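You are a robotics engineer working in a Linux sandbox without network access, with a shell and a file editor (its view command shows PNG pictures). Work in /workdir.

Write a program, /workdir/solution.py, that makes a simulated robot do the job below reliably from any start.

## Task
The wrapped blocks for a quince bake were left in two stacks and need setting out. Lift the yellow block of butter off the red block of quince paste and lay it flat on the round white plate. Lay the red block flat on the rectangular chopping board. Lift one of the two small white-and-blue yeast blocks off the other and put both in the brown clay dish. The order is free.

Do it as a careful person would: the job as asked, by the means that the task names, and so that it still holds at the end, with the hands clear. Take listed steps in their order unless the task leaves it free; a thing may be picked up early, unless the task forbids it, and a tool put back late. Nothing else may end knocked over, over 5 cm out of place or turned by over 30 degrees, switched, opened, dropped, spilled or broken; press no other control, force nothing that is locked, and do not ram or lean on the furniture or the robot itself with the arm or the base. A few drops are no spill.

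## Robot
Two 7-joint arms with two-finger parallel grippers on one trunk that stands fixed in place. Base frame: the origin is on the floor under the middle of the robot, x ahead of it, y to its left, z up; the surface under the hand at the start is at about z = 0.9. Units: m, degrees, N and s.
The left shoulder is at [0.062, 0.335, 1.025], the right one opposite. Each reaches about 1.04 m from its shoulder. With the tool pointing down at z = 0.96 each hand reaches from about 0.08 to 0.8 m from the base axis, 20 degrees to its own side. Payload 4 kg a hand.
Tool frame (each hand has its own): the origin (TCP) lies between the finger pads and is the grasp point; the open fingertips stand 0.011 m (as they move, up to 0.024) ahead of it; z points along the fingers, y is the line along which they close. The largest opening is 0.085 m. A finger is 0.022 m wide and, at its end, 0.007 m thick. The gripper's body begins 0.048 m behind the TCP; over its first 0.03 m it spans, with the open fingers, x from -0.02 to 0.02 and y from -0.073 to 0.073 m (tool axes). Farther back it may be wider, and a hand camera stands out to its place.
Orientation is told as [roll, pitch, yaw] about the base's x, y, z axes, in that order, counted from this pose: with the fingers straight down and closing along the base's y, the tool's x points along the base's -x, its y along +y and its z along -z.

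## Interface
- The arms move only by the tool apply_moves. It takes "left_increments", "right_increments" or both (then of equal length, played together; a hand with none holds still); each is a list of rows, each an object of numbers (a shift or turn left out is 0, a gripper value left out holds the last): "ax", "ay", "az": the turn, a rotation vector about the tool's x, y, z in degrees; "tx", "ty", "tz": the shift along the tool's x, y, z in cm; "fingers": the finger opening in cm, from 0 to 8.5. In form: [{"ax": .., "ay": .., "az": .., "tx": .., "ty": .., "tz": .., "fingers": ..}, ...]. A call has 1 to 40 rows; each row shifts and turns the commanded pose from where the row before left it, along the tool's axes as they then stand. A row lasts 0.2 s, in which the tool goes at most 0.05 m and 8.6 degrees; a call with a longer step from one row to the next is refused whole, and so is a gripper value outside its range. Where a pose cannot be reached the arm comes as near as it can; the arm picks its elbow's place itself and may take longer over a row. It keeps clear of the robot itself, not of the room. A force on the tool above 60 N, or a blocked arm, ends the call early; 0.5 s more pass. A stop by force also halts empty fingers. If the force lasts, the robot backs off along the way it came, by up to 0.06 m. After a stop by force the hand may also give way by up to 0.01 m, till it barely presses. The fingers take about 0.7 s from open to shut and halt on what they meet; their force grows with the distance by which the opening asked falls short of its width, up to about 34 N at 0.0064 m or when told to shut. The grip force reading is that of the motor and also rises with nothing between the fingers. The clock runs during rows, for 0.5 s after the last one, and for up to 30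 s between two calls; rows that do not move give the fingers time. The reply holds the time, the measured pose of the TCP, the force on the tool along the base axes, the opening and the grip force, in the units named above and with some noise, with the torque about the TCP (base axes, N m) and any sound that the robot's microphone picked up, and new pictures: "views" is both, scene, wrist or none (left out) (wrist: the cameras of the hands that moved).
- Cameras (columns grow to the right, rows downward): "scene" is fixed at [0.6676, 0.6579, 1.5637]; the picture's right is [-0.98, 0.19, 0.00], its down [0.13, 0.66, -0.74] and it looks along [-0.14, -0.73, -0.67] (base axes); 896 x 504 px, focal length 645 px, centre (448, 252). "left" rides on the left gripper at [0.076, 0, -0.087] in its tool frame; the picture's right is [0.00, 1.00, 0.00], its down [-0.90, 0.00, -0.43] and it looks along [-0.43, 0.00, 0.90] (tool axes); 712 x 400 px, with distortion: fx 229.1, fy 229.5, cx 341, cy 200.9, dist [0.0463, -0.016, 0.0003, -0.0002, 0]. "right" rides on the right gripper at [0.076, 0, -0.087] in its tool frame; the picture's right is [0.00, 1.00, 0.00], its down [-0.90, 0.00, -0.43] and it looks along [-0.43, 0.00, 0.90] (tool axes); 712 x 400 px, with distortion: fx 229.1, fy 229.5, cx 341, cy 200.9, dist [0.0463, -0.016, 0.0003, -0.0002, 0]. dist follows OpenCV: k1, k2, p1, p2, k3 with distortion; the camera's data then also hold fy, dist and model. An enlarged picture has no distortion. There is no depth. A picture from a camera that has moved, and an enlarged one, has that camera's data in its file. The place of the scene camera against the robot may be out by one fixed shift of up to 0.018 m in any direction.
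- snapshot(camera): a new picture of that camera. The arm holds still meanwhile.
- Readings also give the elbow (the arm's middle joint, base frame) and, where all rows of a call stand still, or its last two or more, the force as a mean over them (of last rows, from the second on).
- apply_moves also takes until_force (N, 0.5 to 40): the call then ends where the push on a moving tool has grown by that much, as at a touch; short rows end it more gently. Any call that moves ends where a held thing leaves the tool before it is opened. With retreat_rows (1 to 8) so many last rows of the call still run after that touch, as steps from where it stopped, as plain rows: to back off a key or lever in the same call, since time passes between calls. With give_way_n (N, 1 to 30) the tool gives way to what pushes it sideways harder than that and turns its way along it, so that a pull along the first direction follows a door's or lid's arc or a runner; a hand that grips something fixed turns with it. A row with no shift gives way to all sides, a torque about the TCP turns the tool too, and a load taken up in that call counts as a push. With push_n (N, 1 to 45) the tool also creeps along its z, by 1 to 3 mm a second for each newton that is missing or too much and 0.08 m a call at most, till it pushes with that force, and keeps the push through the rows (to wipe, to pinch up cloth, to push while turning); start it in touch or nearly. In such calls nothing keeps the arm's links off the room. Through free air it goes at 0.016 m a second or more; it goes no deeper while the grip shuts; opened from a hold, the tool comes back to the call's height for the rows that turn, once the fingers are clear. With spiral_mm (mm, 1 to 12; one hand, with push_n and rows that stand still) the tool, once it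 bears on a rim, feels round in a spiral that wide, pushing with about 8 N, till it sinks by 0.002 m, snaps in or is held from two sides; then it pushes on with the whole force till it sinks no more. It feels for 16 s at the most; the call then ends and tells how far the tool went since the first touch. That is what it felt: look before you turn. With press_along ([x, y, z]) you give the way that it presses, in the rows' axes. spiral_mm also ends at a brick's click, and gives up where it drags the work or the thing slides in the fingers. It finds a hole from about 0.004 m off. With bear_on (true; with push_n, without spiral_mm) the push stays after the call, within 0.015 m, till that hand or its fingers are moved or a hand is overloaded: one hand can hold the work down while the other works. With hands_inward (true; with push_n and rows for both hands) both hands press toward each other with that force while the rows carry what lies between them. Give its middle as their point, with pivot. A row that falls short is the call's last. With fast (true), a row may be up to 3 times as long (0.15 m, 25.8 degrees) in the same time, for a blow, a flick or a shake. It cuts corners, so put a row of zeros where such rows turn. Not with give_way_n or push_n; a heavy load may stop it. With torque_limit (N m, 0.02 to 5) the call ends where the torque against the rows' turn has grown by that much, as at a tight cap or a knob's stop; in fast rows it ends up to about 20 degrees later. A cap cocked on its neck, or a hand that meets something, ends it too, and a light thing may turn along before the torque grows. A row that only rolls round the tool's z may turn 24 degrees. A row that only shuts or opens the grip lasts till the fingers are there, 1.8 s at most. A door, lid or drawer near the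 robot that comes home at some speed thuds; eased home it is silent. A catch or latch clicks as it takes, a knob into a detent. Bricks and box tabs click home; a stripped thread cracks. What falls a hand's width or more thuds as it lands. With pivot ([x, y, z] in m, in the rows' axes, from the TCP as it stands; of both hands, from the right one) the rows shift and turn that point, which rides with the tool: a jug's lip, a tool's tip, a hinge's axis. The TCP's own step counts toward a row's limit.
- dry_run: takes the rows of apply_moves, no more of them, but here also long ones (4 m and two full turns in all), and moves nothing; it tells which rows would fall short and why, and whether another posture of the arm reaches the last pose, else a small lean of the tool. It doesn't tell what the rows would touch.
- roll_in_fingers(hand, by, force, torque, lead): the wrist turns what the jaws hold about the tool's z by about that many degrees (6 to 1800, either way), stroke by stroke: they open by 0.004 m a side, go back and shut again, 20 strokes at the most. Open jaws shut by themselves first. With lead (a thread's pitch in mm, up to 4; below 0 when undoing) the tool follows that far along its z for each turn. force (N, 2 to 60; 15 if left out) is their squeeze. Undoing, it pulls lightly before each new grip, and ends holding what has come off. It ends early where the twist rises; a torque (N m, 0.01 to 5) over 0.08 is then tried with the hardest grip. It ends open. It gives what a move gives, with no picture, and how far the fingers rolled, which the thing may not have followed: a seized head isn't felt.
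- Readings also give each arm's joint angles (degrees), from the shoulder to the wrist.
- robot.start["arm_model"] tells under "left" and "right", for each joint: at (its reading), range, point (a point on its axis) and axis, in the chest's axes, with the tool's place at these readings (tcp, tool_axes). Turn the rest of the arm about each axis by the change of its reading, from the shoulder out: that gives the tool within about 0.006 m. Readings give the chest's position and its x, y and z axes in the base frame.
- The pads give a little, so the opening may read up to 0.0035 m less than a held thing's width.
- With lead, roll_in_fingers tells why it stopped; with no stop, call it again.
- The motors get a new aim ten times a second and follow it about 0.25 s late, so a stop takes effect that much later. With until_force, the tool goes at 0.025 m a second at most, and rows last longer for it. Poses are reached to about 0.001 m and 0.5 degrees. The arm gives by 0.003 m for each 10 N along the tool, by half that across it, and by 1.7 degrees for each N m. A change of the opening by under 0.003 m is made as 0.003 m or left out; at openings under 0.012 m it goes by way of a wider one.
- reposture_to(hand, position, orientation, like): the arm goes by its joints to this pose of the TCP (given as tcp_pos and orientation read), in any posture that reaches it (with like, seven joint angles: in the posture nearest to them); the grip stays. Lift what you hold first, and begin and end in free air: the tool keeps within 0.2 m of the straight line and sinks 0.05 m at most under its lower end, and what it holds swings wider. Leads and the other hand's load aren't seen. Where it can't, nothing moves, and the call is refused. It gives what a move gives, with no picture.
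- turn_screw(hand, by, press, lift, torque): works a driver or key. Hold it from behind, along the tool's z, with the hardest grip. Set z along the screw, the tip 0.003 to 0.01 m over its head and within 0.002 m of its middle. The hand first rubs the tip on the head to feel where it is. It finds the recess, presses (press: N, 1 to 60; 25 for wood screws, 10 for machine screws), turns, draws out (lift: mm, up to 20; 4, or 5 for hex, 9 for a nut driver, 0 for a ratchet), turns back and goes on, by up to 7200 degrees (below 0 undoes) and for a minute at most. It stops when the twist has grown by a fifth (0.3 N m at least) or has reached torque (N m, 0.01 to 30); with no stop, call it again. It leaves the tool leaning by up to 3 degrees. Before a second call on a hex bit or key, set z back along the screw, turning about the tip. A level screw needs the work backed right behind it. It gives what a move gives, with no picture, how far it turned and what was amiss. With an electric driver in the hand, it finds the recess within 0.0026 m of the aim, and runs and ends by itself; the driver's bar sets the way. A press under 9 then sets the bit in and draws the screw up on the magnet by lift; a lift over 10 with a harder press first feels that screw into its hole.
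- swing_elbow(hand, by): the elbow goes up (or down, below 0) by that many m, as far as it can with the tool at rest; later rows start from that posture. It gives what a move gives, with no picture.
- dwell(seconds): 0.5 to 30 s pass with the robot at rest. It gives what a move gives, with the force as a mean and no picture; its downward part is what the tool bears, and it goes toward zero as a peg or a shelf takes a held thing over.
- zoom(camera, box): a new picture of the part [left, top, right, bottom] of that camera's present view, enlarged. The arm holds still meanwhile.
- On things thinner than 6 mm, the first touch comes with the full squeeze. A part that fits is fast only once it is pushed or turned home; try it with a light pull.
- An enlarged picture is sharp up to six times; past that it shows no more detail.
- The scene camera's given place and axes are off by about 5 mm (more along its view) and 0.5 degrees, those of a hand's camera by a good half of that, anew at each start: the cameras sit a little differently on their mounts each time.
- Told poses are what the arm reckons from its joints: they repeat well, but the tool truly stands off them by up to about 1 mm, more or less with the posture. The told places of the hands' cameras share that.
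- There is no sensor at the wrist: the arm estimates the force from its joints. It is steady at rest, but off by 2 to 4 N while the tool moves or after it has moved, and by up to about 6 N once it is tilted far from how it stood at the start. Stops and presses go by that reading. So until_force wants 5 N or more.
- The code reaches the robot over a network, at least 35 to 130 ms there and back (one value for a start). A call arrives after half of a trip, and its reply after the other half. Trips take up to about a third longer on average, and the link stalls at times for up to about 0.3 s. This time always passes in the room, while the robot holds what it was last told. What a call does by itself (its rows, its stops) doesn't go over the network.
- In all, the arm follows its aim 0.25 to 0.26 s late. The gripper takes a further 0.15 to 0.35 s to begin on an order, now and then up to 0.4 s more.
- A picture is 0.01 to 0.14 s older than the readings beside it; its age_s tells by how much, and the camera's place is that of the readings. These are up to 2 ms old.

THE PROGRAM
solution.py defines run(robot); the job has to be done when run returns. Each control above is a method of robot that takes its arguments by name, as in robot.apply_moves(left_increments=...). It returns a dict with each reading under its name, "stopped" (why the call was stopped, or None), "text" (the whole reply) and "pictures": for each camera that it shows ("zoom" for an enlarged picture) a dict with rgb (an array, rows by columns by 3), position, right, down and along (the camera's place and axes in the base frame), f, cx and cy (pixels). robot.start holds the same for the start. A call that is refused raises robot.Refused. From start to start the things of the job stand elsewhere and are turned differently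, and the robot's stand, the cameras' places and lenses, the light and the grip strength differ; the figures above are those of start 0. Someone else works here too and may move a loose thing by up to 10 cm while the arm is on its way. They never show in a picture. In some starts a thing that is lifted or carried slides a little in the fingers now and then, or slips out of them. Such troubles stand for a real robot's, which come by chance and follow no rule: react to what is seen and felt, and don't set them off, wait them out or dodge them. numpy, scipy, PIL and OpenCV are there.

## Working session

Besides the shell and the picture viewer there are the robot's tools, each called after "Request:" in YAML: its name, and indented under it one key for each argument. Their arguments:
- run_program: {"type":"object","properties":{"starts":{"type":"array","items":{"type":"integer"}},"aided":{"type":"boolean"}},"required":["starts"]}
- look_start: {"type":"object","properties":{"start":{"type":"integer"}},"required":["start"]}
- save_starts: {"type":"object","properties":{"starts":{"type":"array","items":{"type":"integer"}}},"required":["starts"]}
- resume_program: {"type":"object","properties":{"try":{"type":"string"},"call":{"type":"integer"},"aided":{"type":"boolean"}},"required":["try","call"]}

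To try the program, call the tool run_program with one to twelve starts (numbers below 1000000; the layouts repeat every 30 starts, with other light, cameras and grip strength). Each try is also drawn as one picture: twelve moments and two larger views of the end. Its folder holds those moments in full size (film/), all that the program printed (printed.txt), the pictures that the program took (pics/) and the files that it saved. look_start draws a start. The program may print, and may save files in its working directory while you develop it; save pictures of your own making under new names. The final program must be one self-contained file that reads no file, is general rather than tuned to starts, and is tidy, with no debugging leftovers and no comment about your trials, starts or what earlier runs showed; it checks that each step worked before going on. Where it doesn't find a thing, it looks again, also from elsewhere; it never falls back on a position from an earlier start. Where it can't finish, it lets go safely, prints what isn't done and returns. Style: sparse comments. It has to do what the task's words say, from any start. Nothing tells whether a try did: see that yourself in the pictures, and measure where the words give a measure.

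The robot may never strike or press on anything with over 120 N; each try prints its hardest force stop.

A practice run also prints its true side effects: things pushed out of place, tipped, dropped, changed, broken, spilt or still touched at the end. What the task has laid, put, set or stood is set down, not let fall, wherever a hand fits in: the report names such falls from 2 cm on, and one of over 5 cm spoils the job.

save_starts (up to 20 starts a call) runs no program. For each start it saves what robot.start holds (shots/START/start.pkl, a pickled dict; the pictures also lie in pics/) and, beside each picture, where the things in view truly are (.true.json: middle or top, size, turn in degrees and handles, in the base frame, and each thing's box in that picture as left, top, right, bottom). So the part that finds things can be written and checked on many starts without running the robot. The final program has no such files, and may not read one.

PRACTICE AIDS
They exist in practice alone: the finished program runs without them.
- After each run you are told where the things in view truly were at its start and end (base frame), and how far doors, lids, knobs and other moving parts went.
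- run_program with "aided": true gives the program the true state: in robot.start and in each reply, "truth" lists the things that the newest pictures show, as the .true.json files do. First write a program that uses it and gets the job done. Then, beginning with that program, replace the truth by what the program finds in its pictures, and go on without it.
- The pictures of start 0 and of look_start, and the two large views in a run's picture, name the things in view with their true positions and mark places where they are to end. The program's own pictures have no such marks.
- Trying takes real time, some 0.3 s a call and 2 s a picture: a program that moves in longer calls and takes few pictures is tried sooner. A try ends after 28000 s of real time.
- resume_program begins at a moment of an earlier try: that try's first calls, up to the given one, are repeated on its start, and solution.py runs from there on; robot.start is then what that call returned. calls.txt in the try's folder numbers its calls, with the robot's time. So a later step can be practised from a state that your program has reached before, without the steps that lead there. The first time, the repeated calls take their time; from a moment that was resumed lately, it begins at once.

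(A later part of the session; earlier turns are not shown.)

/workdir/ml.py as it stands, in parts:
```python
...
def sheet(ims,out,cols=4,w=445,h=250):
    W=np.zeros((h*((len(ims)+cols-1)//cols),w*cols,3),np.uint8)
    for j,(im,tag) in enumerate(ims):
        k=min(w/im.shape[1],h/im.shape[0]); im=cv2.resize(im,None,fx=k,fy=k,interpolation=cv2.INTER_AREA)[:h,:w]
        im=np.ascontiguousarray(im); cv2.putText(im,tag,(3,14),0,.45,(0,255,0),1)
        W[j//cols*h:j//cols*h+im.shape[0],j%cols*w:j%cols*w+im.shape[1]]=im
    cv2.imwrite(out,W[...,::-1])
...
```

Request:
run_program:
  starts: [200,201,202,203,204,205,206,207,208,209]

```text
start 200: the program ran to its end; ended at 154 s after 111 calls; force stops 0; side effects: none; picture: runs/026_start200/film.png
truly, at the start (base frame, m): butter pack middle [0.45, 0.105, 0.97], turned -90.0 degrees; dessert plate top [0.453, 0.445, 0.904], turned 93.0 degrees; quince paste pack middle [0.45, 0.105, 0.925], turned 0.0 degrees; wooden board middle [0.68, 0.105, 0.909], turned -90.0 degrees; yeast pack middle [0.45, -0.055, 0.952], turned -90.0 degrees; clay dish top [0.605, -0.306, 0.906], turned 100.0 degrees; yeast pack middle [0.45, -0.055, 0.917], turned -90.0 degrees; clay dish middle [0.605, -0.306, 0.921], turned 100.0 degrees; dessert plate middle [0.453, 0.445, 0.91], turned 93.0 degrees; soap pump middle [0.804, -0.135, 1.054], slid to -0.0 (shut 0.0, open 0.018); soap dispenser middle [0.814, -0.131, 0.961], turned -70.0 degrees; oil cruet middle [0.815, -0.239, 0.977], turned -90.0 degrees; wide top drawer middle [0.559, 0.295, 0.734], slid to 0.0 (shut 0.0, open 0.4)
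truly, at the end (base frame, m): butter pack middle [0.454, 0.446, 0.929], turned 0.0 degrees; dessert plate top [0.453, 0.445, 0.904], turned 93.0 degrees; quince paste pack middle [0.68, 0.105, 0.943], turned 0.0 degrees; wooden board middle [0.68, 0.105, 0.909], turned -90.0 degrees; yeast pack middle [0.626, -0.307, 0.923], turned -180.0 degrees; clay dish top [0.605, -0.306, 0.906], turned 100.0 degrees; yeast pack middle [0.577, -0.307, 0.923], turned 180.0 degrees; serving spoon middle [0.624, 0.582, 1.066], turned -119.0 degrees; nylon turner middle [0.607, 0.613, 1.035], turned -179.0 degrees; whisk middle [0.678, 0.605, 1.084], turned -14.0 degrees; ladle middle [0.627, 0.64, 1.052], turned 118.0 degrees; dessert plate middle [0.453, 0.445, 0.91], turned 93.0 degrees; clay dish middle [0.605, -0.306, 0.921], turned 100.0 degrees
truly, parts that move: soap pump slides from 0 (shut) to 18 (open) mm: -0 at the start, -0 to -0 on the way, -0 at the end; wide top drawer slides from 0 (shut) to 400 (open) mm: 0 at the start, 0 to 0 on the way, 0 at the end; wide middle drawer slides from 0 (shut) to 400 (open) mm: 0 at the start, 0 to 0 on the way, 0 at the end; tap temperature collar turns from 0 (shut) to 60 (open) degrees: 0 at the start, 0 to 0 on the way, 0 at the end; tap lever turns from 0 (shut) to 28 (open) degrees: -0 at the start, -0 to -0 on the way, -0 at the end
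All four blocks are set out.

start 201: the program ran to its end; ended at 162 s after 124 calls; force stops 0; side effects: none; picture: runs/026_start201/film.png
truly, at the start (base frame, m): butter pack middle [0.563, 0.04, 0.97], turned -90.0 degrees; dessert plate top [0.571, 0.366, 0.904], turned -136.0 degrees; quince paste pack middle [0.563, 0.04, 0.925], turned 0.0 degrees; wooden board middle [0.793, 0.04, 0.909], turned -90.0 degrees; yeast pack middle [0.563, -0.12, 0.952], turned -90.0 degrees; clay dish top [0.543, -0.257, 0.906], turned -82.0 degrees; yeast pack middle [0.563, -0.12, 0.917], turned -90.0 degrees; clay dish middle [0.543, -0.257, 0.921], turned -82.0 degrees; dessert plate middle [0.571, 0.366, 0.91], turned -136.0 degrees
truly, at the end (base frame, m): butter pack middle [0.57, 0.365, 0.929], turned 15.0 degrees; dessert plate top [0.571, 0.366, 0.904], turned -136.0 degrees; quince paste pack middle [0.794, 0.037, 0.943], turned 0.0 degrees; wooden board middle [0.793, 0.04, 0.909], turned -90.0 degrees; yeast pack middle [0.566, -0.251, 0.923], turned -70.0 degrees; clay dish top [0.543, -0.257, 0.906], turned -82.0 degrees; yeast pack middle [0.522, -0.266, 0.923], turned -70.0 degrees; clay dish middle [0.543, -0.257, 0.921], turned -82.0 degrees; dessert plate middle [0.571, 0.366, 0.91], turned -136.0 degrees; serving spoon middle [0.674, 0.582, 1.066], turned -119.0 degrees; nylon turner middle [0.657, 0.613, 1.035], turned -179.0 degrees; ladle middle [0.677, 0.64, 1.052], turned 118.0 degrees; whisk middle [0.728, 0.605, 1.084], turned -14.0 degrees
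truly, parts that move: wide top drawer slides from 0 (shut) to 400 (open) mm: 0 at the start, 0 to 0 on the way, 0 at the end; soap pump slides from 0 (shut) to 18 (open) mm: -0 at the start, -0 to -0 on the way, -0 at the end; wide middle drawer slides from 0 (shut) to 400 (open) mm: 0 at the start, 0 to 0 on the way, 0 at the end
second yeast: it is not where it was
All four blocks are set out.

start 202: the program ran to its end; ended at 146 s after 112 calls; force stops 0; side effects: none; picture: runs/026_start202/film.png
truly, at the start (base frame, m): butter pack middle [0.5, 0.12, 0.97], turned -90.0 degrees; dessert plate top [0.481, 0.367, 0.904], turned 147.0 degrees; quince paste pack middle [0.5, 0.12, 0.925], turned 0.0 degrees; wooden board middle [0.73, 0.12, 0.909], turned -90.0 degrees; yeast pack middle [0.5, -0.04, 0.952], turned -90.0 degrees; clay dish top [0.479, -0.204, 0.906], turned 83.0 degrees; yeast pack middle [0.5, -0.04, 0.917], turned -90.0 degrees; clay dish middle [0.479, -0.204, 0.921], turned 83.0 degrees; dessert plate middle [0.481, 0.367, 0.91], turned 147.0 degrees
truly, at the end (base frame, m): butter pack middle [0.481, 0.369, 0.927], turned -15.0 degrees; dessert plate top [0.481, 0.367, 0.904], turned 147.0 degrees; quince paste pack middle [0.729, 0.122, 0.943], turned 0.0 degrees; wooden board middle [0.73, 0.12, 0.909], turned -90.0 degrees; yeast pack middle [0.502, -0.203, 0.923], turned -90.0 degrees; clay dish top [0.479, -0.204, 0.906], turned 83.0 degrees; yeast pack middle [0.455, -0.203, 0.923], turned -90.0 degrees; dessert plate middle [0.481, 0.367, 0.91], turned 147.0 degrees; water filter lever middle [0.851, -0.44, 1.183], turned to 0.0 degrees (shut 0.0, open 80.0); serving spoon middle [0.674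, 0.582, 1.066], turned -119.0 degrees; clay dish middle [0.479, -0.204, 0.921], turned 83.0 degrees; nylon turner middle [0.657, 0.613, 1.035], turned -179.0 degrees; ladle middle [0.677, 0.64, 1.052], turned 118.0 degrees; whisk middle [0.728, 0.605, 1.084], turned -14.0 degrees
truly, parts that move: water filter lever turns from 0 (shut) to 80 (open) degrees: 0 at the start, 0 to 0 on the way, 0 at the end; wide top drawer slides from 0 (shut) to 400 (open) mm: 0 at the start, 0 to 0 on the way, 0 at the end; soap pump slides from 0 (shut) to 18 (open) mm: -0 at the start, -0 to -0 on the way, -0 at the end; wide middle drawer slides from 0 (shut) to 400 (open) mm: 0 at the start, 0 to 0 on the way, 0 at the end
All four blocks are set out.

start 203: the program ran to its end; ended at 146 s after 111 calls; force stops 0; side effects: none; picture: runs/026_start203/film.png
truly, at the start (base frame, m): butter pack middle [0.47, -0.01, 0.97], turned -90.0 degrees; dessert plate top [0.607, 0.288, 0.904], turned 57.0 degrees; quince paste pack middle [0.47, -0.01, 0.925], turned 0.0 degrees; wooden board middle [0.752, 0.013, 0.909], turned 168.0 degrees; yeast pack middle [0.47, -0.17, 0.952], turned -90.0 degrees; clay dish top [0.651, -0.311, 0.906], turned -68.0 degrees; yeast pack middle [0.47, -0.17, 0.917], turned -90.0 degrees; dessert plate middle [0.607, 0.288, 0.91], turned 57.0 degrees; clay dish middle [0.651, -0.311, 0.921], turned -68.0 degrees
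truly, at the end (base frame, m): butter pack middle [0.606, 0.29, 0.927], turned -15.0 degrees; dessert plate top [0.607, 0.288, 0.904], turned 57.0 degrees; quince paste pack middle [0.742, 0.014, 0.943], turned -13.0 degrees; wooden board middle [0.752, 0.013, 0.909], turned 168.0 degrees; yeast pack middle [0.674, -0.313, 0.923], turned -90.0 degrees; clay dish top [0.651, -0.311, 0.906], turned -68.0 degrees; yeast pack middle [0.627, -0.313, 0.923], turned -90.0 degrees; serving spoon middle [0.724, 0.532, 1.066], turned -119.0 degrees; nylon turner middle [0.707, 0.563, 1.035], turned -179.0 degrees; ladle middle [0.727, 0.59, 1.052], turned 118.0 degrees; dessert plate middle [0.607, 0.288, 0.91], turned 57.0 degrees; clay dish middle [0.651, -0.311, 0.921], turned -68.0 degrees; whisk middle [0.778, 0.555, 1.084], turned -14.0 degrees
truly, parts that move: wide top drawer slides from 0 (shut) to 400 (open) mm: 0 at the start, 0 to 0 on the way, 0 at the end; soap pump slides from 0 (shut) to 18 (open) mm: -0 at the start, -0 to -0 on the way, -0 at the end; wide middle drawer slides from 0 (shut) to 400 (open) mm: 0 at the start, 0 to 0 on the way, 0 at the end; water filter lever turns from 0 (shut) to 80 (open) degrees: 0 at the start, 0 to 0 on the way, 0 at the end
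All four blocks are set out.

start 204: the program ran to its end; ended at 155 s after 110 calls; force stops 0; side effects: none; picture: runs/026_start204/film.png
truly, at the start (base frame, m): butter pack middle [0.55, 0.123, 0.97], turned -90.0 degrees; dessert plate top [0.753, 0.371, 0.904], turned -118.0 degrees; quince paste pack middle [0.55, 0.123, 0.925], turned 0.0 degrees; wooden board middle [0.785, 0.079, 0.909], turned -12.0 degrees; yeast pack middle [0.55, -0.037, 0.952], turned -90.0 degrees; clay dish top [0.636, -0.319, 0.906], turned 171.0 degrees; yeast pack middle [0.55, -0.037, 0.917], turned -90.0 degrees; clay dish middle [0.636, -0.319, 0.921], turned 171.0 degrees
truly, at the end (base frame, m): butter pack middle [0.753, 0.371, 0.928], turned 0.0 degrees; dessert plate top [0.753, 0.371, 0.904], turned -118.0 degrees; quince paste pack middle [0.762, 0.078, 0.943], turned -12.0 degrees; wooden board middle [0.785, 0.079, 0.909], turned -12.0 degrees; yeast pack middle [0.658, -0.318, 0.923], turned -90.0 degrees; clay dish top [0.636, -0.319, 0.906], turned 171.0 degrees; yeast pack middle [0.609, -0.319, 0.923], turned -90.0 degrees; clay dish middle [0.636, -0.319, 0.921], turned 171.0 degrees
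truly, parts that move: wide top drawer slides from 0 (shut) to 400 (open) mm: 0 at the start, 0 to 0 on the way, 0 at the end; soap pump slides from 0 (shut) to 18 (open) mm: -0 at the start, -0 to -0 on the way, -0 at the end; wide middle drawer slides from 0 (shut) to 400 (open) mm: 0 at the start, 0 to 0 on the way, 0 at the end; water filter lever turns from 0 (shut) to 80 (open) degrees: 0 at the start, 0 to 0 on the way, 0 at the end; tap lever turns from 0 (shut) to 28 (open) degrees: -0 at the start, -0 to -0 on the way, -0 at the end; tap temperature collar turns from 0 (shut) to 60 (open) degrees: 0 at the start, 0 to 0 on the way, 0 at the end
All four blocks are set out.

start 205: the program ran to its end; ended at 136 s after 110 calls; force stops 0; side effects: none; picture: runs/026_start205/film.png
truly, at the start (base frame, m): butter pack middle [0.507, 0.04, 0.97], turned -90.0 degrees; dessert plate top [0.693, 0.392, 0.904], turned -75.0 degrees; quince paste pack middle [0.507, 0.04, 0.925], turned 0.0 degrees; wooden board middle [0.763, 0.093, 0.909], turned 88.0 degrees; yeast pack middle [0.507, -0.12, 0.952], turned -90.0 degrees; clay dish top [0.591, -0.309, 0.906], turned 133.0 degrees; yeast pack middle [0.507, -0.12, 0.917], turned -90.0 degrees; clay dish middle [0.591, -0.309, 0.921], turned 133.0 degrees; soap pump middle [0.861, -0.2, 1.054], slid to -0.0 (shut 0.0, open 0.018)
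truly, at the end (base frame, m): butter pack middle [0.692, 0.393, 0.929], turned 0.0 degrees; dessert plate top [0.693, 0.392, 0.904], turned -75.0 degrees; quince paste pack middle [0.764, 0.094, 0.943], turned -3.0 degrees; wooden board middle [0.763, 0.093, 0.909], turned 88.0 degrees; yeast pack middle [0.614, -0.31, 0.923], turned -90.0 degrees; clay dish top [0.591, -0.309, 0.906], turned 133.0 degrees; yeast pack middle [0.563, -0.31, 0.923], turned -90.0 degrees; clay dish middle [0.591, -0.309, 0.921], turned 133.0 degrees
truly, parts that move: soap pump slides from 0 (shut) to 18 (open) mm: -0 at the start, -0 to -0 on the way, -0 at the end; wide top drawer slides from 0 (shut) to 400 (open) mm: 0 at the start, 0 to 0 on the way, 0 at the end; wide middle drawer slides from 0 (shut) to 400 (open) mm: 0 at the start, 0 to 0 on the way, 0 at the end; tap lever turns from 0 (shut) to 28 (open) degrees: -0 at the start, -0 to -0 on the way, -0 at the end
All four blocks are set out.

start 206: the program ran to its end; ended at 141 s after 112 calls; force stops 0; side effects: none; picture: runs/026_start206/film.png
truly, at the start (base frame, m): butter pack middle [0.5, 0.058, 0.97], turned -90.0 degrees; dessert plate top [0.663, 0.365, 0.904], turned 107.0 degrees; quince paste pack middle [0.5, 0.058, 0.925], turned 0.0 degrees; wooden board middle [0.716, 0.103, 0.909], turned -5.0 degrees; yeast pack middle [0.5, -0.102, 0.952], turned -90.0 degrees; clay dish top [0.645, -0.18, 0.906], turned 85.0 degrees; yeast pack middle [0.5, -0.102, 0.917], turned -90.0 degrees; clay dish middle [0.645, -0.18, 0.921], turned 85.0 degrees; soap pump middle [0.854, -0.182, 1.054], slid to -0.0 (shut 0.0, open 0.018)
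truly, at the end (base frame, m): butter pack middle [0.663, 0.363, 0.927], turned 0.0 degrees; dessert plate top [0.663, 0.365, 0.904], turned 107.0 degrees; quince paste pack middle [0.717, 0.101, 0.943], turned -6.0 degrees; wooden board middle [0.716, 0.103, 0.909], turned -5.0 degrees; yeast pack middle [0.668, -0.183, 0.923], turned -90.0 degrees; clay dish top [0.645, -0.18, 0.906], turned 85.0 degrees; yeast pack middle [0.619, -0.183, 0.923], turned -90.0 degrees
truly, parts that move: soap pump slides from 0 (shut) to 18 (open) mm: -0 at the start, -0 to -0 on the way, -0 at the end; wide top drawer slides from 0 (shut) to 400 (open) mm: 0 at the start, 0 to 0 on the way, 0 at the end; wide middle drawer slides from 0 (shut) to 400 (open) mm: 0 at the start, 0 to 0 on the way, 0 at the end
All four blocks are set out.

start 207: the program ran to its end; ended at 165 s after 131 calls; force stops 0; side effects: none; picture: runs/026_start207/film.png
truly, at the start (base frame, m): butter pack middle [0.5, 0.04, 0.97], turned -90.0 degrees; dessert plate top [0.55, 0.235, 0.904], turned -159.0 degrees; quince paste pack middle [0.5, 0.04, 0.925], turned 0.0 degrees; wooden board middle [0.77, -0.025, 0.909], turned -179.0 degrees; yeast pack middle [0.5, -0.12, 0.952], turned -90.0 degrees; clay dish top [0.671, -0.333, 0.906], turned -25.0 degrees; yeast pack middle [0.5, -0.12, 0.917], turned -90.0 degrees; dessert plate middle [0.55, 0.235, 0.91], turned -159.0 degrees; clay dish middle [0.671, -0.333, 0.921], turned -25.0 degrees
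truly, at the end (base frame, m): butter pack middle [0.549, 0.236, 0.928], turned 0.0 degrees; dessert plate top [0.55, 0.235, 0.904], turned -159.0 degrees; quince paste pack middle [0.771, -0.026, 0.943], turned 1.0 degrees; wooden board middle [0.77, -0.025, 0.909], turned -179.0 degrees; yeast pack middle [0.695, -0.334, 0.923], turned -90.0 degrees; clay dish top [0.671, -0.333, 0.906], turned -25.0 degrees; yeast pack middle [0.649, -0.334, 0.923], turned -90.0 degrees; dessert plate middle [0.55, 0.235, 0.91], turned -159.0 degrees
truly, parts that move: wide top drawer slides from 0 (shut) to 400 (open) mm: 0 at the start, 0 to 0 on the way, 0 at the end; soap pump slides from 0 (shut) to 18 (open) mm: -0 at the start, -0 to -0 on the way, -0 at the end; wide middle drawer slides from 0 (shut) to 400 (open) mm: 0 at the start, 0 to 0 on the way, 0 at the end; water filter lever turns from 0 (shut) to 80 (open) degrees: 0 at the start, 0 to 0 on the way, 0 at the end; tap lever turns from 0 (shut) to 28 (open) degrees: -0 at the start, -0 to -0 on the way, -0 at the end
first yeast: it has slipped out
All four blocks are set out.

start 208: the program ran to its end; ended at 159 s after 123 calls; force stops 0; side effects: none; picture: runs/026_start208/film.png
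truly, at the start (base frame, m): butter pack middle [0.5, 0.157, 0.97], turned -90.0 degrees; dessert plate top [0.475, 0.448, 0.904], turned -92.0 degrees; quince paste pack middle [0.5, 0.157, 0.925], turned 0.0 degrees; wooden board middle [0.723, 0.132, 0.909], turned 84.0 degrees; yeast pack middle [0.5, -0.003, 0.952], turned -90.0 degrees; clay dish top [0.698, -0.32, 0.906], turned 72.0 degrees; yeast pack middle [0.5, -0.003, 0.917], turned -90.0 degrees; dessert plate middle [0.475, 0.448, 0.91], turned -92.0 degrees
truly, at the end (base frame, m): butter pack middle [0.474, 0.448, 0.927], turned 0.0 degrees; dessert plate top [0.475, 0.448, 0.904], turned -92.0 degrees; quince paste pack middle [0.723, 0.131, 0.943], turned -6.0 degrees; wooden board middle [0.723, 0.132, 0.909], turned 84.0 degrees; yeast pack middle [0.721, -0.319, 0.923], turned -180.0 degrees; clay dish top [0.698, -0.32, 0.906], turned 72.0 degrees; yeast pack middle [0.671, -0.32, 0.923], turned -180.0 degrees; dessert plate middle [0.475, 0.448, 0.91], turned -92.0 degrees
truly, parts that move: wide top drawer slides from 0 (shut) to 400 (open) mm: 0 at the start, 0 to 0 on the way, 0 at the end; soap pump slides from 0 (shut) to 18 (open) mm: -0 at the start, -0 to -0 on the way, -0 at the end; wide middle drawer slides from 0 (shut) to 400 (open) mm: 0 at the start, 0 to 0 on the way, 0 at the end; tap lever turns from 0 (shut) to 28 (open) degrees: -0 at the start, -0 to -0 on the way, -0 at the end
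quince: it is not where it was
All four blocks are set out.

start 209: the program ran to its end; ended at 157 s after 111 calls; force stops 0; side effects: none; picture: runs/026_start209/film.png
truly, at the start (base frame, m): butter pack middle [0.5, 0.174, 0.97], turned -90.0 degrees; dessert plate top [0.464, 0.433, 0.904], turned 172.0 degrees; quince paste pack middle [0.5, 0.174, 0.925], turned 0.0 degrees; wooden board middle [0.709, 0.243, 0.909], turned 80.0 degrees; yeast pack middle [0.5, 0.014, 0.952], turned -90.0 degrees; clay dish top [0.664, -0.186, 0.906], turned 70.0 degrees; yeast pack middle [0.5, 0.014, 0.917], turned -90.0 degrees; dessert plate middle [0.464, 0.433, 0.91], turned 172.0 degrees; clay dish middle [0.664, -0.186, 0.921], turned 70.0 degrees; serving spoon middle [0.674, 0.632, 1.066], turned -119.0 degrees; nylon turner middle [0.657, 0.663, 1.035], turned -179.0 degrees; ladle middle [0.677, 0.69, 1.052], turned 118.0 degrees; whisk middle [0.728, 0.655, 1.084], turned -14.0 degrees
truly, at the end (base frame, m): butter pack middle [0.465, 0.43, 0.927], turned 29.0 degrees; dessert plate top [0.464, 0.433, 0.904], turned 172.0 degrees; quince paste pack middle [0.709, 0.238, 0.943], turned -10.0 degrees; wooden board middle [0.709, 0.243, 0.909], turned 80.0 degrees; yeast pack middle [0.688, -0.185, 0.923], turned -180.0 degrees; clay dish top [0.664, -0.186, 0.906], turned 70.0 degrees; yeast pack middle [0.64, -0.187, 0.923], turned -180.0 degrees; water filter lever middle [0.851, -0.39, 1.183], turned to 0.0 degrees (shut 0.0, open 80.0); dessert plate middle [0.464, 0.433, 0.91], turned 172.0 degrees
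truly, parts that move: water filter lever turns from 0 (shut) to 80 (open) degrees: 0 at the start, 0 to 0 on the way, 0 at the end; wide top drawer slides from 0 (shut) to 400 (open) mm: 0 at the start, 0 to 0 on the way, 0 at the end; soap pump slides from 0 (shut) to 18 (open) mm: -0 at the start, -0 to -0 on the way, -0 at the end; wide middle drawer slides from 0 (shut) to 400 (open) mm: 0 at the start, 0 to 0 on the way, 0 at the end
All four blocks are set out.
```

```bash
cd /workdir && ls runs/026_start208/ runs/026_start208/pics | head -70; cut -c1-110 runs/026_start208/calls.txt | sed -n 28,52p
```

```text
runs/026_start208/:
calls.txt
film
film.png
pics
printed.txt
solution.py

runs/026_start208/pics:
000_left.json
000_left.png
000_right.json
000_right.png
000_scene.json
000_scene.png
005_zoom.json
005_zoom.png
006_zoom.json
006_zoom.png
009_zoom.json
009_zoom.png
011_zoom.json
011_zoom.png
015_zoom.json
015_zoom.png
018_zoom.json
018_zoom.png
023_zoom.json
023_zoom.png
026_zoom.json
026_zoom.png
031_zoom.json
031_zoom.png
037_zoom.json
037_zoom.png
039_zoom.json
039_zoom.png
041_zoom.json
041_zoom.png
043_zoom.json
043_zoom.png
047_zoom.json
047_zoom.png
049_zoom.json
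049_zoom.png
052_zoom.json
052_zoom.png
054_zoom.json
054_zoom.png
056_zoom.json
056_zoom.png
060_zoom.json
060_zoom.png
063_zoom.json
063_zoom.png
068_zoom.json
068_zoom.png
071_zoom.json
071_zoom.png
075_zoom.json
075_zoom.png
081_zoom.json
081_zoom.png
084_zoom.json
084_zoom.png
088_zoom.json
088_zoom.png
090_zoom.json
090_zoom.png
094_zoom.json
28 46.6 s apply_moves
29 46.7 s zoom
30 47.8 s apply_moves
31 47.8 s zoom
32 50.4 s apply_moves
33 50.4 s zoom
34 51.5 s apply_moves
35 51.5 s zoom
36 52.7 s apply_moves
37 54.7 s apply_moves
38 54.7 s zoom
39 56.8 s apply_moves
40 56.9 s zoom
41 58.0 s apply_moves
42 58.1 s zoom
43 59.9 s apply_moves
44 59.9 s zoom
45 61.1 s apply_moves
46 61.1 s zoom
47 62.4 s apply_moves
48 63.9 s apply_moves
49 63.9 s zoom
50 64.7 s apply_moves
51 67.8 s apply_moves
52 67.8 s zoom
```

```bash
cd /workdir && ls runs/026_start201/pics/*.png | xargs -n1 basename | tr '\n' ' '; cut -c1-110 runs/026_start201/calls.txt | sed -n 80,105p
```

```text
000_left.png 000_right.png 000_scene.png 005_zoom.png 006_zoom.png 009_zoom.png 011_zoom.png 015_zoom.png 018_zoom.png 023_zoom.png 026_zoom.png 031_zoom.png 037_zoom.png 039_zoom.png 041_zoom.png 043_zoom.png 047_zoom.png 051_zoom.png 057_zoom.png 059_zoom.png 064_zoom.png 070_zoom.png 073_zoom.png 077_zoom.png 079_zoom.png 083_zoom.png 086_zoom.png 089_zoom.png 091_zoom.png 096_zoom.png 102_zoom.png 104_zoom.png 106_zoom.png 109_zoom.png 112_zoom.png 115_zoom.png 117_zoom.png 119_zoom.png 121_zoom.png 125_zoom.png 128_zoom.png 130_zoom.png 133_zoom.png 137_zoom.png 143_zoom.png 145_zoom.png 148_zoom.png 149_zoom.png 80 113.0 s apply_moves
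81 114.4 s apply_moves
82 115.8 s apply_moves
83 115.9 s zoom
84 117.1 s apply_moves
85 117.2 s zoom
86 120.1 s apply_moves
87 120.2 s zoom
88 122.0 s apply_moves
89 122.1 s zoom
90 124.5 s apply_moves
91 126.1 s apply_moves
92 126.2 s zoom
93 128.9 s apply_moves
94 128.9 s zoom
95 130.1 s apply_moves
96 130.2 s zoom
97 132.0 s apply_moves
98 132.1 s zoom
99 133.1 s apply_moves
100 133.2 s zoom
101 134.8 s apply_moves
102 136.2 s apply_moves
103 136.3 s zoom
104 137.1 s apply_moves
105 139.3 s apply_moves
```

```bash
cd /workdir && python3 - <<'E'
import cv2,ml
ims=[(cv2.imread(f'runs/026_start208/pics/{i:03d}_zoom.png')[...,::-1].copy(),f'208 {i}') for i in (43,47,49,52,54,56)]+[(cv2.imread(f'runs/026_start201/pics/{i:03d}_zoom.png')[...,::-1].copy(),f'201 {i}') for i in (112,115,117,119,121,125)]
ml.sheet(ims,'pics/a.png',3,480,270)
E
```

```text
(no output)
```

View /workdir/pics/a.png

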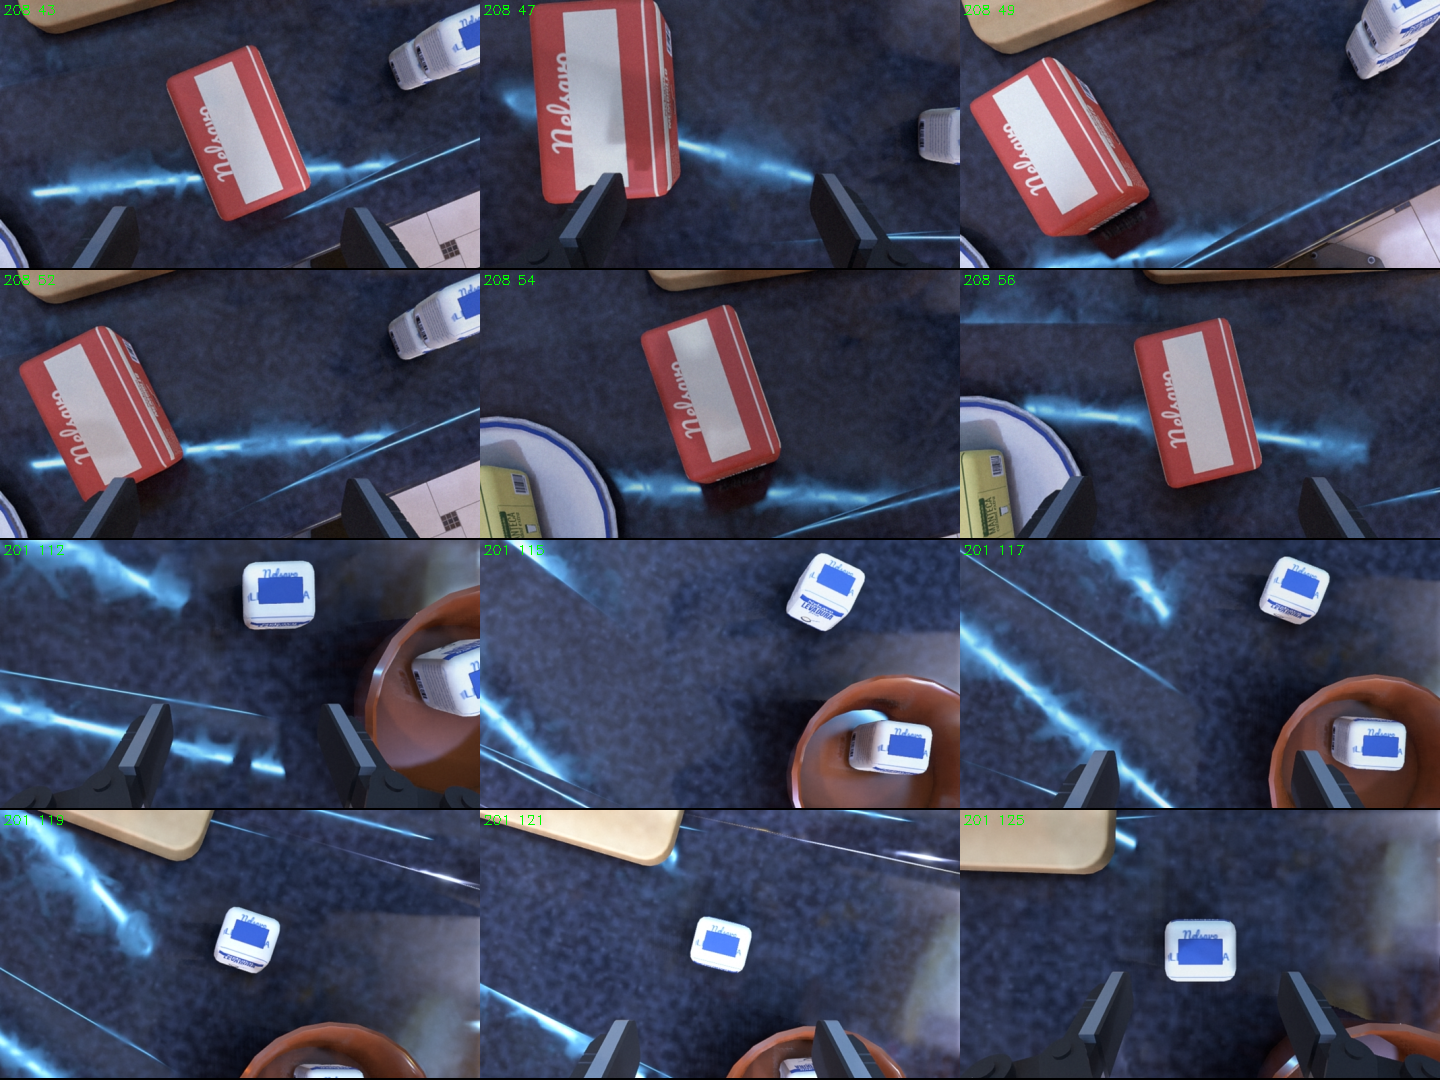

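Request:
run_program:
  starts: [210,211,212,213,214,215,216,217,218,219]

```text
start 210: the program ran to its end; ended at 140 s after 111 calls; force stops 0; side effects: none; picture: runs/027_start210/film.png
truly, at the start (base frame, m): butter pack middle [0.58, 0.09, 0.97], turned -90.0 degrees; dessert plate top [0.574, 0.252, 0.904], turned 1.0 degrees; quince paste pack middle [0.58, 0.09, 0.925], turned 0.0 degrees; wooden board middle [0.81, 0.09, 0.909], turned -90.0 degrees; yeast pack middle [0.58, -0.07, 0.952], turned -90.0 degrees; clay dish top [0.751, -0.191, 0.906], turned 156.0 degrees; yeast pack middle [0.58, -0.07, 0.917], turned -90.0 degrees; dessert plate middle [0.574, 0.252, 0.91], turned 1.0 degrees; clay dish middle [0.751, -0.191, 0.921], turned 156.0 degrees
truly, at the end (base frame, m): butter pack middle [0.575, 0.249, 0.929], turned -15.0 degrees; dessert plate top [0.574, 0.252, 0.904], turned 1.0 degrees; quince paste pack middle [0.811, 0.088, 0.943], turned 0.0 degrees; wooden board middle [0.81, 0.09, 0.909], turned -90.0 degrees; yeast pack middle [0.773, -0.191, 0.923], turned -91.0 degrees; clay dish top [0.751, -0.191, 0.906], turned 156.0 degrees; yeast pack middle [0.724, -0.19, 0.923], turned -90.0 degrees; dessert plate middle [0.574, 0.252, 0.91], turned 1.0 degrees
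truly, parts that move: wide top drawer slides from 0 (shut) to 400 (open) mm: 0 at the start, 0 to 0 on the way, 0 at the end; soap pump slides from 0 (shut) to 18 (open) mm: -0 at the start, -0 to -0 on the way, -0 at the end; wide middle drawer slides from 0 (shut) to 400 (open) mm: 0 at the start, 0 to 0 on the way, 0 at the end; tap temperature collar turns from 0 (shut) to 60 (open) degrees: 0 at the start, 0 to 0 on the way, 0 at the end; tap lever turns from 0 (shut) to 28 (open) degrees: -0 at the start, -0 to -0 on the way, -0 at the end
All four blocks are set out.

start 211: the program ran to its end; ended at 151 s after 112 calls; force stops 0; side effects: none; picture: runs/027_start211/film.png
truly, at the start (base frame, m): butter pack middle [0.419, -0.01, 0.97], turned -90.0 degrees; dessert plate top [0.49, 0.311, 0.904], turned 104.0 degrees; quince paste pack middle [0.419, -0.01, 0.925], turned 0.0 degrees; wooden board middle [0.708, -0.002, 0.909], turned -90.0 degrees; yeast pack middle [0.419, -0.17, 0.952], turned -90.0 degrees; clay dish top [0.484, -0.354, 0.906], turned -83.0 degrees; yeast pack middle [0.419, -0.17, 0.917], turned -90.0 degrees; clay dish middle [0.484, -0.354, 0.921], turned -83.0 degrees; dessert plate middle [0.49, 0.311, 0.91], turned 104.0 degrees
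truly, at the end (base frame, m): butter pack middle [0.491, 0.311, 0.927], turned 15.0 degrees; dessert plate top [0.49, 0.311, 0.904], turned 104.0 degrees; quince paste pack middle [0.708, -0.001, 0.943], turned 0.0 degrees; wooden board middle [0.708, -0.002, 0.909], turned -90.0 degrees; yeast pack middle [0.505, -0.362, 0.923], turned -110.0 degrees; clay dish top [0.484, -0.354, 0.906], turned -83.0 degrees; yeast pack middle [0.462, -0.346, 0.923], turned -110.0 degrees; serving spoon middle [0.674, 0.532, 1.066], turned -119.0 degrees; clay dish middle [0.484, -0.354, 0.921], turned -83.0 degrees; nylon turner middle [0.657, 0.563, 1.035], turned -179.0 degrees; ladle middle [0.677, 0.59, 1.052], turned 118.0 degrees; dessert plate middle [0.49, 0.311, 0.91], turned 104.0 degrees; whisk middle [0.728, 0.555, 1.084], turned -14.0 degrees; soap pump middle [0.773, -0.25, 1.054], slid to -0.0 (shut 0.0, open 0.018); water filter lever middle [0.851, -0.49, 1.183], turned to 0.0 degrees (shut 0.0, open 80.0)
truly, parts that move: soap pump slides from 0 (shut) to 18 (open) mm: -0 at the start, -0 to -0 on the way, -0 at the end; water filter lever turns from 0 (shut) to 80 (open) degrees: 0 at the start, 0 to 0 on the way, 0 at the end; wide top drawer slides from 0 (shut) to 400 (open) mm: 0 at the start, 0 to 0 on the way, 0 at the end; wide middle drawer slides from 0 (shut) to 400 (open) mm: 0 at the start, 0 to 0 on the way, 0 at the end
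All four blocks are set out.

start 212: the program ran to its end; ended at 173 s after 131 calls; force stops 0; side effects: none; picture: runs/027_start212/film.png
truly, at the start (base frame, m): butter pack middle [0.5, 0.186, 0.97], turned -90.0 degrees; dessert plate top [0.491, 0.393, 0.904], turned 155.0 degrees; quince paste pack middle [0.5, 0.186, 0.925], turned 0.0 degrees; wooden board middle [0.73, 0.186, 0.909], turned -90.0 degrees; yeast pack middle [0.5, 0.026, 0.952], turned -90.0 degrees; clay dish top [0.656, -0.259, 0.906], turned -46.0 degrees; yeast pack middle [0.5, 0.026, 0.917], turned -90.0 degrees; dessert plate middle [0.491, 0.393, 0.91], turned 155.0 degrees; clay dish middle [0.656, -0.259, 0.921], turned -46.0 degrees; soap pump middle [0.854, -0.054, 1.054], slid to -0.0 (shut 0.0, open 0.018); oil cruet middle [0.865, -0.158, 0.977], turned -90.0 degrees
truly, at the end (base frame, m): butter pack middle [0.491, 0.394, 0.929], turned 30.0 degrees; dessert plate top [0.491, 0.393, 0.904], turned 155.0 degrees; quince paste pack middle [0.731, 0.187, 0.943], turned 0.0 degrees; wooden board middle [0.73, 0.186, 0.909], turned -90.0 degrees; yeast pack middle [0.679, -0.26, 0.923], turned 180.0 degrees; clay dish top [0.656, -0.259, 0.906], turned -46.0 degrees; yeast pack middle [0.631, -0.26, 0.923], turned -180.0 degrees; dessert plate middle [0.491, 0.393, 0.91], turned 155.0 degrees; serving spoon middle [0.674, 0.583, 1.066], turned -118.0 degrees; nylon turner middle [0.657, 0.613, 1.035], turned -179.0 degrees; ladle middle [0.677, 0.64, 1.052], turned 118.0 degrees; whisk middle [0.728, 0.605, 1.084], turned -14.0 degrees
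truly, parts that move: soap pump slides from 0 (shut) to 18 (open) mm: -0 at the start, -0 to -0 on the way, -0 at the end; wide top drawer slides from 0 (shut) to 400 (open) mm: 0 at the start, 0 to 0 on the way, 0 at the end; front right burner knob turns from 0 (shut) to 170 (open) degrees: 0 at the start, 0 to 0 on the way, 0 at the end; wide middle drawer slides from 0 (shut) to 400 (open) mm: 0 at the start, 0 to 0 on the way, 0 at the end; tap temperature collar turns from 0 (shut) to 60 (open) degrees: 0 at the start, 0 to 0 on the way, 0 at the end
second yeast: it has slipped out
All four blocks are set out.

start 213: the program ran to its end; ended at 169 s after 116 calls; force stops 0; side effects: none; picture: runs/027_start213/film.png
truly, at the start (base frame, m): butter pack middle [0.45, 0.253, 0.97], turned -90.0 degrees; dessert plate top [0.409, 0.55, 0.904], turned -92.0 degrees; quince paste pack middle [0.45, 0.253, 0.925], turned 0.0 degrees; wooden board middle [0.664, 0.196, 0.909], turned 178.0 degrees; yeast pack middle [0.45, 0.093, 0.952], turned -90.0 degrees; clay dish top [0.497, -0.017, 0.906], turned -1.0 degrees; yeast pack middle [0.45, 0.093, 0.917], turned -90.0 degrees; clay dish middle [0.497, -0.017, 0.921], turned -1.0 degrees; dessert plate middle [0.409, 0.55, 0.91], turned -92.0 degrees
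truly, at the end (base frame, m): butter pack middle [0.408, 0.551, 0.927], turned 15.0 degrees; dessert plate top [0.409, 0.55, 0.904], turned -92.0 degrees; quince paste pack middle [0.664, 0.197, 0.943], turned -1.0 degrees; wooden board middle [0.664, 0.196, 0.909], turned 178.0 degrees; yeast pack middle [0.51, -0.035, 0.923], turned -140.0 degrees; clay dish top [0.497, -0.017, 0.906], turned -1.0 degrees; yeast pack middle [0.48, 0.002, 0.923], turned -140.0 degrees; serving spoon middle [0.624, 0.632, 1.066], turned -119.0 degrees; whisk middle [0.678, 0.655, 1.084], turned -14.0 degrees; nylon turner middle [0.607, 0.663, 1.035], turned -179.0 degrees
truly, parts that move: wide top drawer slides from 0 (shut) to 400 (open) mm: 0 at the start, 0 to 0 on the way, 0 at the end; soap pump slides from 0 (shut) to 18 (open) mm: -0 at the start, -0 to -0 on the way, -0 at the end; wide middle drawer slides from 0 (shut) to 400 (open) mm: 0 at the start, 0 to 0 on the way, 0 at the end; front right burner knob turns from 0 (shut) to 170 (open) degrees: 0 at the start, 0 to 0 on the way, 0 at the end
All four blocks are set out.

start 214: the program ran to its end; ended at 156 s after 113 calls; force stops 0; side effects: none; picture: runs/027_start214/film.png
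truly, at the start (base frame, m): butter pack middle [0.493, -0.01, 0.97], turned -90.0 degrees; dessert plate top [0.506, 0.338, 0.904], turned 8.0 degrees; quince paste pack middle [0.493, -0.01, 0.925], turned 0.0 degrees; wooden board middle [0.753, 0.198, 0.909], turned -83.0 degrees; yeast pack middle [0.493, -0.17, 0.952], turned -90.0 degrees; clay dish top [0.532, -0.343, 0.906], turned 41.0 degrees; yeast pack middle [0.493, -0.17, 0.917], turned -90.0 degrees; clay dish middle [0.532, -0.343, 0.921], turned 41.0 degrees; dessert plate middle [0.506, 0.338, 0.91], turned 8.0 degrees
truly, at the end (base frame, m): butter pack middle [0.506, 0.338, 0.928], turned -15.0 degrees; dessert plate top [0.506, 0.338, 0.904], turned 8.0 degrees; quince paste pack middle [0.753, 0.197, 0.943], turned 7.0 degrees; wooden board middle [0.753, 0.198, 0.909], turned -83.0 degrees; yeast pack middle [0.554, -0.339, 0.923], turned -80.0 degrees; clay dish top [0.532, -0.343, 0.906], turned 41.0 degrees; yeast pack middle [0.507, -0.349, 0.923], turned -80.0 degrees; clay dish middle [0.532, -0.343, 0.921], turned 41.0 degrees; dessert plate middle [0.506, 0.338, 0.91], turned 8.0 degrees; serving spoon middle [0.724, 0.533, 1.066], turned -118.0 degrees; nylon turner middle [0.707, 0.563, 1.035], turned -179.0 degrees
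truly, parts that move: wide top drawer slides from 0 (shut) to 400 (open) mm: 0 at the start, 0 to 0 on the way, 0 at the end; soap pump slides from 0 (shut) to 18 (open) mm: -0 at the start, -0 to -0 on the way, -0 at the end; wide middle drawer slides from 0 (shut) to 400 (open) mm: 0 at the start, 0 to 0 on the way, 0 at the end
All four blocks are set out.

start 215: the program ran to its end; ended at 150 s after 110 calls; force stops 0; side effects: none; picture: runs/027_start215/film.png
truly, at the start (base frame, m): butter pack middle [0.5, 0.107, 0.97], turned -90.0 degrees; dessert plate top [0.661, 0.397, 0.904], turned 135.0 degrees; quince paste pack middle [0.5, 0.107, 0.925], turned 0.0 degrees; wooden board middle [0.73, 0.107, 0.909], turned -90.0 degrees; yeast pack middle [0.5, -0.053, 0.952], turned -90.0 degrees; clay dish top [0.46, -0.238, 0.906], turned 79.0 degrees; yeast pack middle [0.5, -0.053, 0.917], turned -90.0 degrees; clay dish middle [0.46, -0.238, 0.921], turned 79.0 degrees
truly, at the end (base frame, m): butter pack middle [0.663, 0.398, 0.928], turned 0.0 degrees; dessert plate top [0.661, 0.397, 0.904], turned 135.0 degrees; quince paste pack middle [0.731, 0.108, 0.943], turned 0.0 degrees; wooden board middle [0.73, 0.107, 0.909], turned -90.0 degrees; yeast pack middle [0.48, -0.225, 0.923], turned -60.0 degrees; clay dish top [0.46, -0.238, 0.906], turned 79.0 degrees; yeast pack middle [0.441, -0.248, 0.923], turned -60.0 degrees; clay dish middle [0.46, -0.238, 0.921], turned 79.0 degrees; serving spoon middle [0.674, 0.582, 1.066], turned -119.0 degrees; nylon turner middle [0.657, 0.613, 1.035], turned -179.0 degrees; ladle middle [0.677, 0.64, 1.052], turned 118.0 degrees; whisk middle [0.728, 0.605, 1.084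], turned -14.0 degrees
truly, parts that move: wide top drawer slides from 0 (shut) to 400 (open) mm: 0 at the start, 0 to 0 on the way, 0 at the end; soap pump slides from 0 (shut) to 18 (open) mm: -0 at the start, -0 to -0 on the way, -0 at the end; wide middle drawer slides from 0 (shut) to 400 (open) mm: 0 at the start, 0 to 0 on the way, 0 at the end
All four blocks are set out.

start 216: the program ran to its end; ended at 150 s after 112 calls; force stops 0; side effects: none; picture: runs/027_start216/film.png
truly, at the start (base frame, m): butter pack middle [0.55, 0.083, 0.97], turned -90.0 degrees; dessert plate top [0.538, 0.447, 0.904], turned -168.0 degrees; quince paste pack middle [0.55, 0.083, 0.925], turned 0.0 degrees; wooden board middle [0.78, 0.083, 0.909], turned -90.0 degrees; yeast pack middle [0.55, -0.077, 0.952], turned -90.0 degrees; clay dish top [0.582, -0.293, 0.906], turned 30.0 degrees; yeast pack middle [0.55, -0.077, 0.917], turned -90.0 degrees; clay dish middle [0.582, -0.293, 0.921], turned 30.0 degrees; dessert plate middle [0.538, 0.447, 0.91], turned -168.0 degrees
truly, at the end (base frame, m): butter pack middle [0.539, 0.445, 0.929], turned 0.0 degrees; dessert plate top [0.538, 0.447, 0.904], turned -168.0 degrees; quince paste pack middle [0.781, 0.08, 0.943], turned 0.0 degrees; wooden board middle [0.78, 0.083, 0.909], turned -90.0 degrees; yeast pack middle [0.606, -0.29, 0.923], turned -90.0 degrees; clay dish top [0.582, -0.293, 0.906], turned 30.0 degrees; yeast pack middle [0.559, -0.29, 0.923], turned -90.0 degrees; clay dish middle [0.582, -0.293, 0.921], turned 30.0 degrees; dessert plate middle [0.538, 0.447, 0.91], turned -168.0 degrees
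truly, parts that move: wide top drawer slides from 0 (shut) to 400 (open) mm: 0 at the start, 0 to 0 on the way, 0 at the end; soap pump slides from 0 (shut) to 18 (open) mm: -0 at the start, -0 to -0 on the way, -0 at the end; front right burner knob turns from 0 (shut) to 170 (open) degrees: 0 at the start, 0 to 0 on the way, 0 at the end; wide middle drawer slides from 0 (shut) to 400 (open) mm: 0 at the start, 0 to 0 on the way, 0 at the end
All four blocks are set out.

start 217: the program ran to its end; ended at 146 s after 110 calls; force stops 0; side effects: none; picture: runs/027_start217/film.png
truly, at the start (base frame, m): butter pack middle [0.5, 0.171, 0.97], turned -90.0 degrees; dessert plate top [0.502, 0.339, 0.904], turned -179.0 degrees; quince paste pack middle [0.5, 0.171, 0.925], turned 0.0 degrees; wooden board middle [0.73, 0.171, 0.909], turned -90.0 degrees; yeast pack middle [0.5, 0.011, 0.952], turned -90.0 degrees; clay dish top [0.68, -0.101, 0.906], turned -118.0 degrees; yeast pack middle [0.5, 0.011, 0.917], turned -90.0 degrees; dessert plate middle [0.502, 0.339, 0.91], turned -179.0 degrees; clay dish middle [0.68, -0.101, 0.921], turned -118.0 degrees
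truly, at the end (base frame, m): butter pack middle [0.502, 0.339, 0.929], turned -15.0 degrees; dessert plate top [0.502, 0.339, 0.904], turned -179.0 degrees; quince paste pack middle [0.73, 0.17, 0.943], turned 0.0 degrees; wooden board middle [0.73, 0.171, 0.909], turned -90.0 degrees; yeast pack middle [0.704, -0.095, 0.923], turned -170.0 degrees; clay dish top [0.68, -0.101, 0.906], turned -118.0 degrees; yeast pack middle [0.655, -0.102, 0.923], turned -170.0 degrees; dessert plate middle [0.502, 0.339, 0.91], turned -179.0 degrees; serving spoon middle [0.674, 0.582, 1.066], turned -119.0 degrees; nylon turner middle [0.657, 0.613, 1.035], turned -179.0 degrees; whisk middle [0.728, 0.605, 1.084], turned -14.0 degrees
truly, parts that move: wide top drawer slides from 0 (shut) to 400 (open) mm: 0 at the start, 0 to 0 on the way, 0 at the end; soap pump slides from 0 (shut) to 18 (open) mm: -0 at the start, -0 to -0 on the way, -0 at the end; wide middle drawer slides from 0 (shut) to 400 (open) mm: 0 at the start, 0 to 0 on the way, 0 at the end
All four blocks are set out.

start 218: the program ran to its end; ended at 147 s after 114 calls; force stops 0; side effects: none; picture: runs/027_start218/film.png
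truly, at the start (base frame, m): butter pack middle [0.5, 0.127, 0.97], turned -90.0 degrees; dessert plate top [0.491, 0.469, 0.904], turned 6.0 degrees; quince paste pack middle [0.5, 0.127, 0.925], turned 0.0 degrees; wooden board middle [0.732, 0.088, 0.909], turned -167.0 degrees; yeast pack middle [0.5, -0.033, 0.952], turned -90.0 degrees; clay dish top [0.65, -0.284, 0.906], turned -81.0 degrees; yeast pack middle [0.5, -0.033, 0.917], turned -90.0 degrees; clay dish middle [0.65, -0.284, 0.921], turned -81.0 degrees; dessert plate middle [0.491, 0.469, 0.91], turned 6.0 degrees
truly, at the end (base frame, m): butter pack middle [0.49, 0.468, 0.929], turned 0.0 degrees; dessert plate top [0.491, 0.469, 0.904], turned 6.0 degrees; quince paste pack middle [0.733, 0.087, 0.943], turned 13.0 degrees; wooden board middle [0.732, 0.088, 0.909], turned -167.0 degrees; yeast pack middle [0.674, -0.283, 0.923], turned -90.0 degrees; clay dish top [0.65, -0.284, 0.906], turned -81.0 degrees; yeast pack middle [0.627, -0.286, 0.923], turned -90.0 degrees; serving spoon middle [0.674, 0.532, 1.066], turned -119.0 degrees; nylon turner middle [0.657, 0.563, 1.035], turned -179.0 degrees; whisk middle [0.728, 0.555, 1.084], turned -14.0 degrees; dessert plate middle [0.491, 0.469, 0.91], turned 6.0 degrees
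truly, parts that move: wide top drawer slides from 0 (shut) to 400 (open) mm: 0 at the start, 0 to 0 on the way, 0 at the end; soap pump slides from 0 (shut) to 18 (open) mm: -0 at the start, -0 to -0 on the way, -0 at the end; front right burner knob turns from 0 (shut) to 170 (open) degrees: 0 at the start, 0 to 0 on the way, 0 at the end; back right burner knob turns from 0 (shut) to 170 (open) degrees: 0 at the start, 0 to 0 on the way, 0 at the end; wide middle drawer slides from 0 (shut) to 400 (open) mm: 0 at the start, 0 to 0 on the way, 0 at the end
All four blocks are set out.

start 219: the program ran to its end; ended at 177 s after 133 calls; force stops 0; side effects: none; picture: runs/027_start219/film.png
truly, at the start (base frame, m): butter pack middle [0.55, 0.073, 0.97], turned -90.0 degrees; dessert plate top [0.523, 0.437, 0.904], turned 56.0 degrees; quince paste pack middle [0.55, 0.073, 0.925], turned 0.0 degrees; wooden board middle [0.78, 0.073, 0.909], turned -90.0 degrees; yeast pack middle [0.55, -0.087, 0.952], turned -90.0 degrees; clay dish top [0.71, -0.329, 0.906], turned -176.0 degrees; yeast pack middle [0.55, -0.087, 0.917], turned -90.0 degrees; clay dish middle [0.71, -0.329, 0.921], turned -176.0 degrees; dessert plate middle [0.523, 0.437, 0.91], turned 56.0 degrees
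truly, at the end (base frame, m): butter pack middle [0.522, 0.437, 0.929], turned 0.0 degrees; dessert plate top [0.523, 0.437, 0.904], turned 56.0 degrees; quince paste pack middle [0.781, 0.072, 0.943], turned 0.0 degrees; wooden board middle [0.78, 0.073, 0.909], turned -90.0 degrees; yeast pack middle [0.734, -0.328, 0.923], turned -90.0 degrees; clay dish top [0.71, -0.329, 0.906], turned -176.0 degrees; yeast pack middle [0.684, -0.326, 0.923], turned -90.0 degrees; dessert plate middle [0.523, 0.437, 0.91], turned 56.0 degrees; serving spoon middle [0.724, 0.532, 1.066], turned -119.0 degrees; nylon turner middle [0.707, 0.563, 1.035], turned -179.0 degrees; ladle middle [0.727, 0.59, 1.052], turned 118.0 degrees
truly, parts that move: wide top drawer slides from 0 (shut) to 400 (open) mm: 0 at the start, 0 to 0 on the way, 0 at the end; soap pump slides from 0 (shut) to 18 (open) mm: -0 at the start, -0 to -0 on the way, -0 at the end; front right burner knob turns from 0 (shut) to 170 (open) degrees: 0 at the start, 0 to 0 on the way, 0 at the end; wide middle drawer slides from 0 (shut) to 400 (open) mm: 0 at the start, 0 to 0 on the way, 0 at the end; water filter lever turns from 0 (shut) to 80 (open) degrees: 0 at the start, 0 to 0 on the way, 0 at the end; tap temperature collar turns from 0 (shut) to 60 (open) degrees: 0 at the start, 0 to 0 on the way, 0 at the end
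second yeast: it has slipped out
All four blocks are set out.
```

```bash
cd /workdir && cat src/[a-e]_*.py | md5sum && md5sum solution.py runs/027_start219/solution.py && ls runs | tail -4
```

```text
324f5c51df9168ce9bcf0ea8e6bfaba7  -
324f5c51df9168ce9bcf0ea8e6bfaba7  solution.py
324f5c51df9168ce9bcf0ea8e6bfaba7  runs/027_start219/solution.py
027_start216
027_start217
027_start218
027_start219
```

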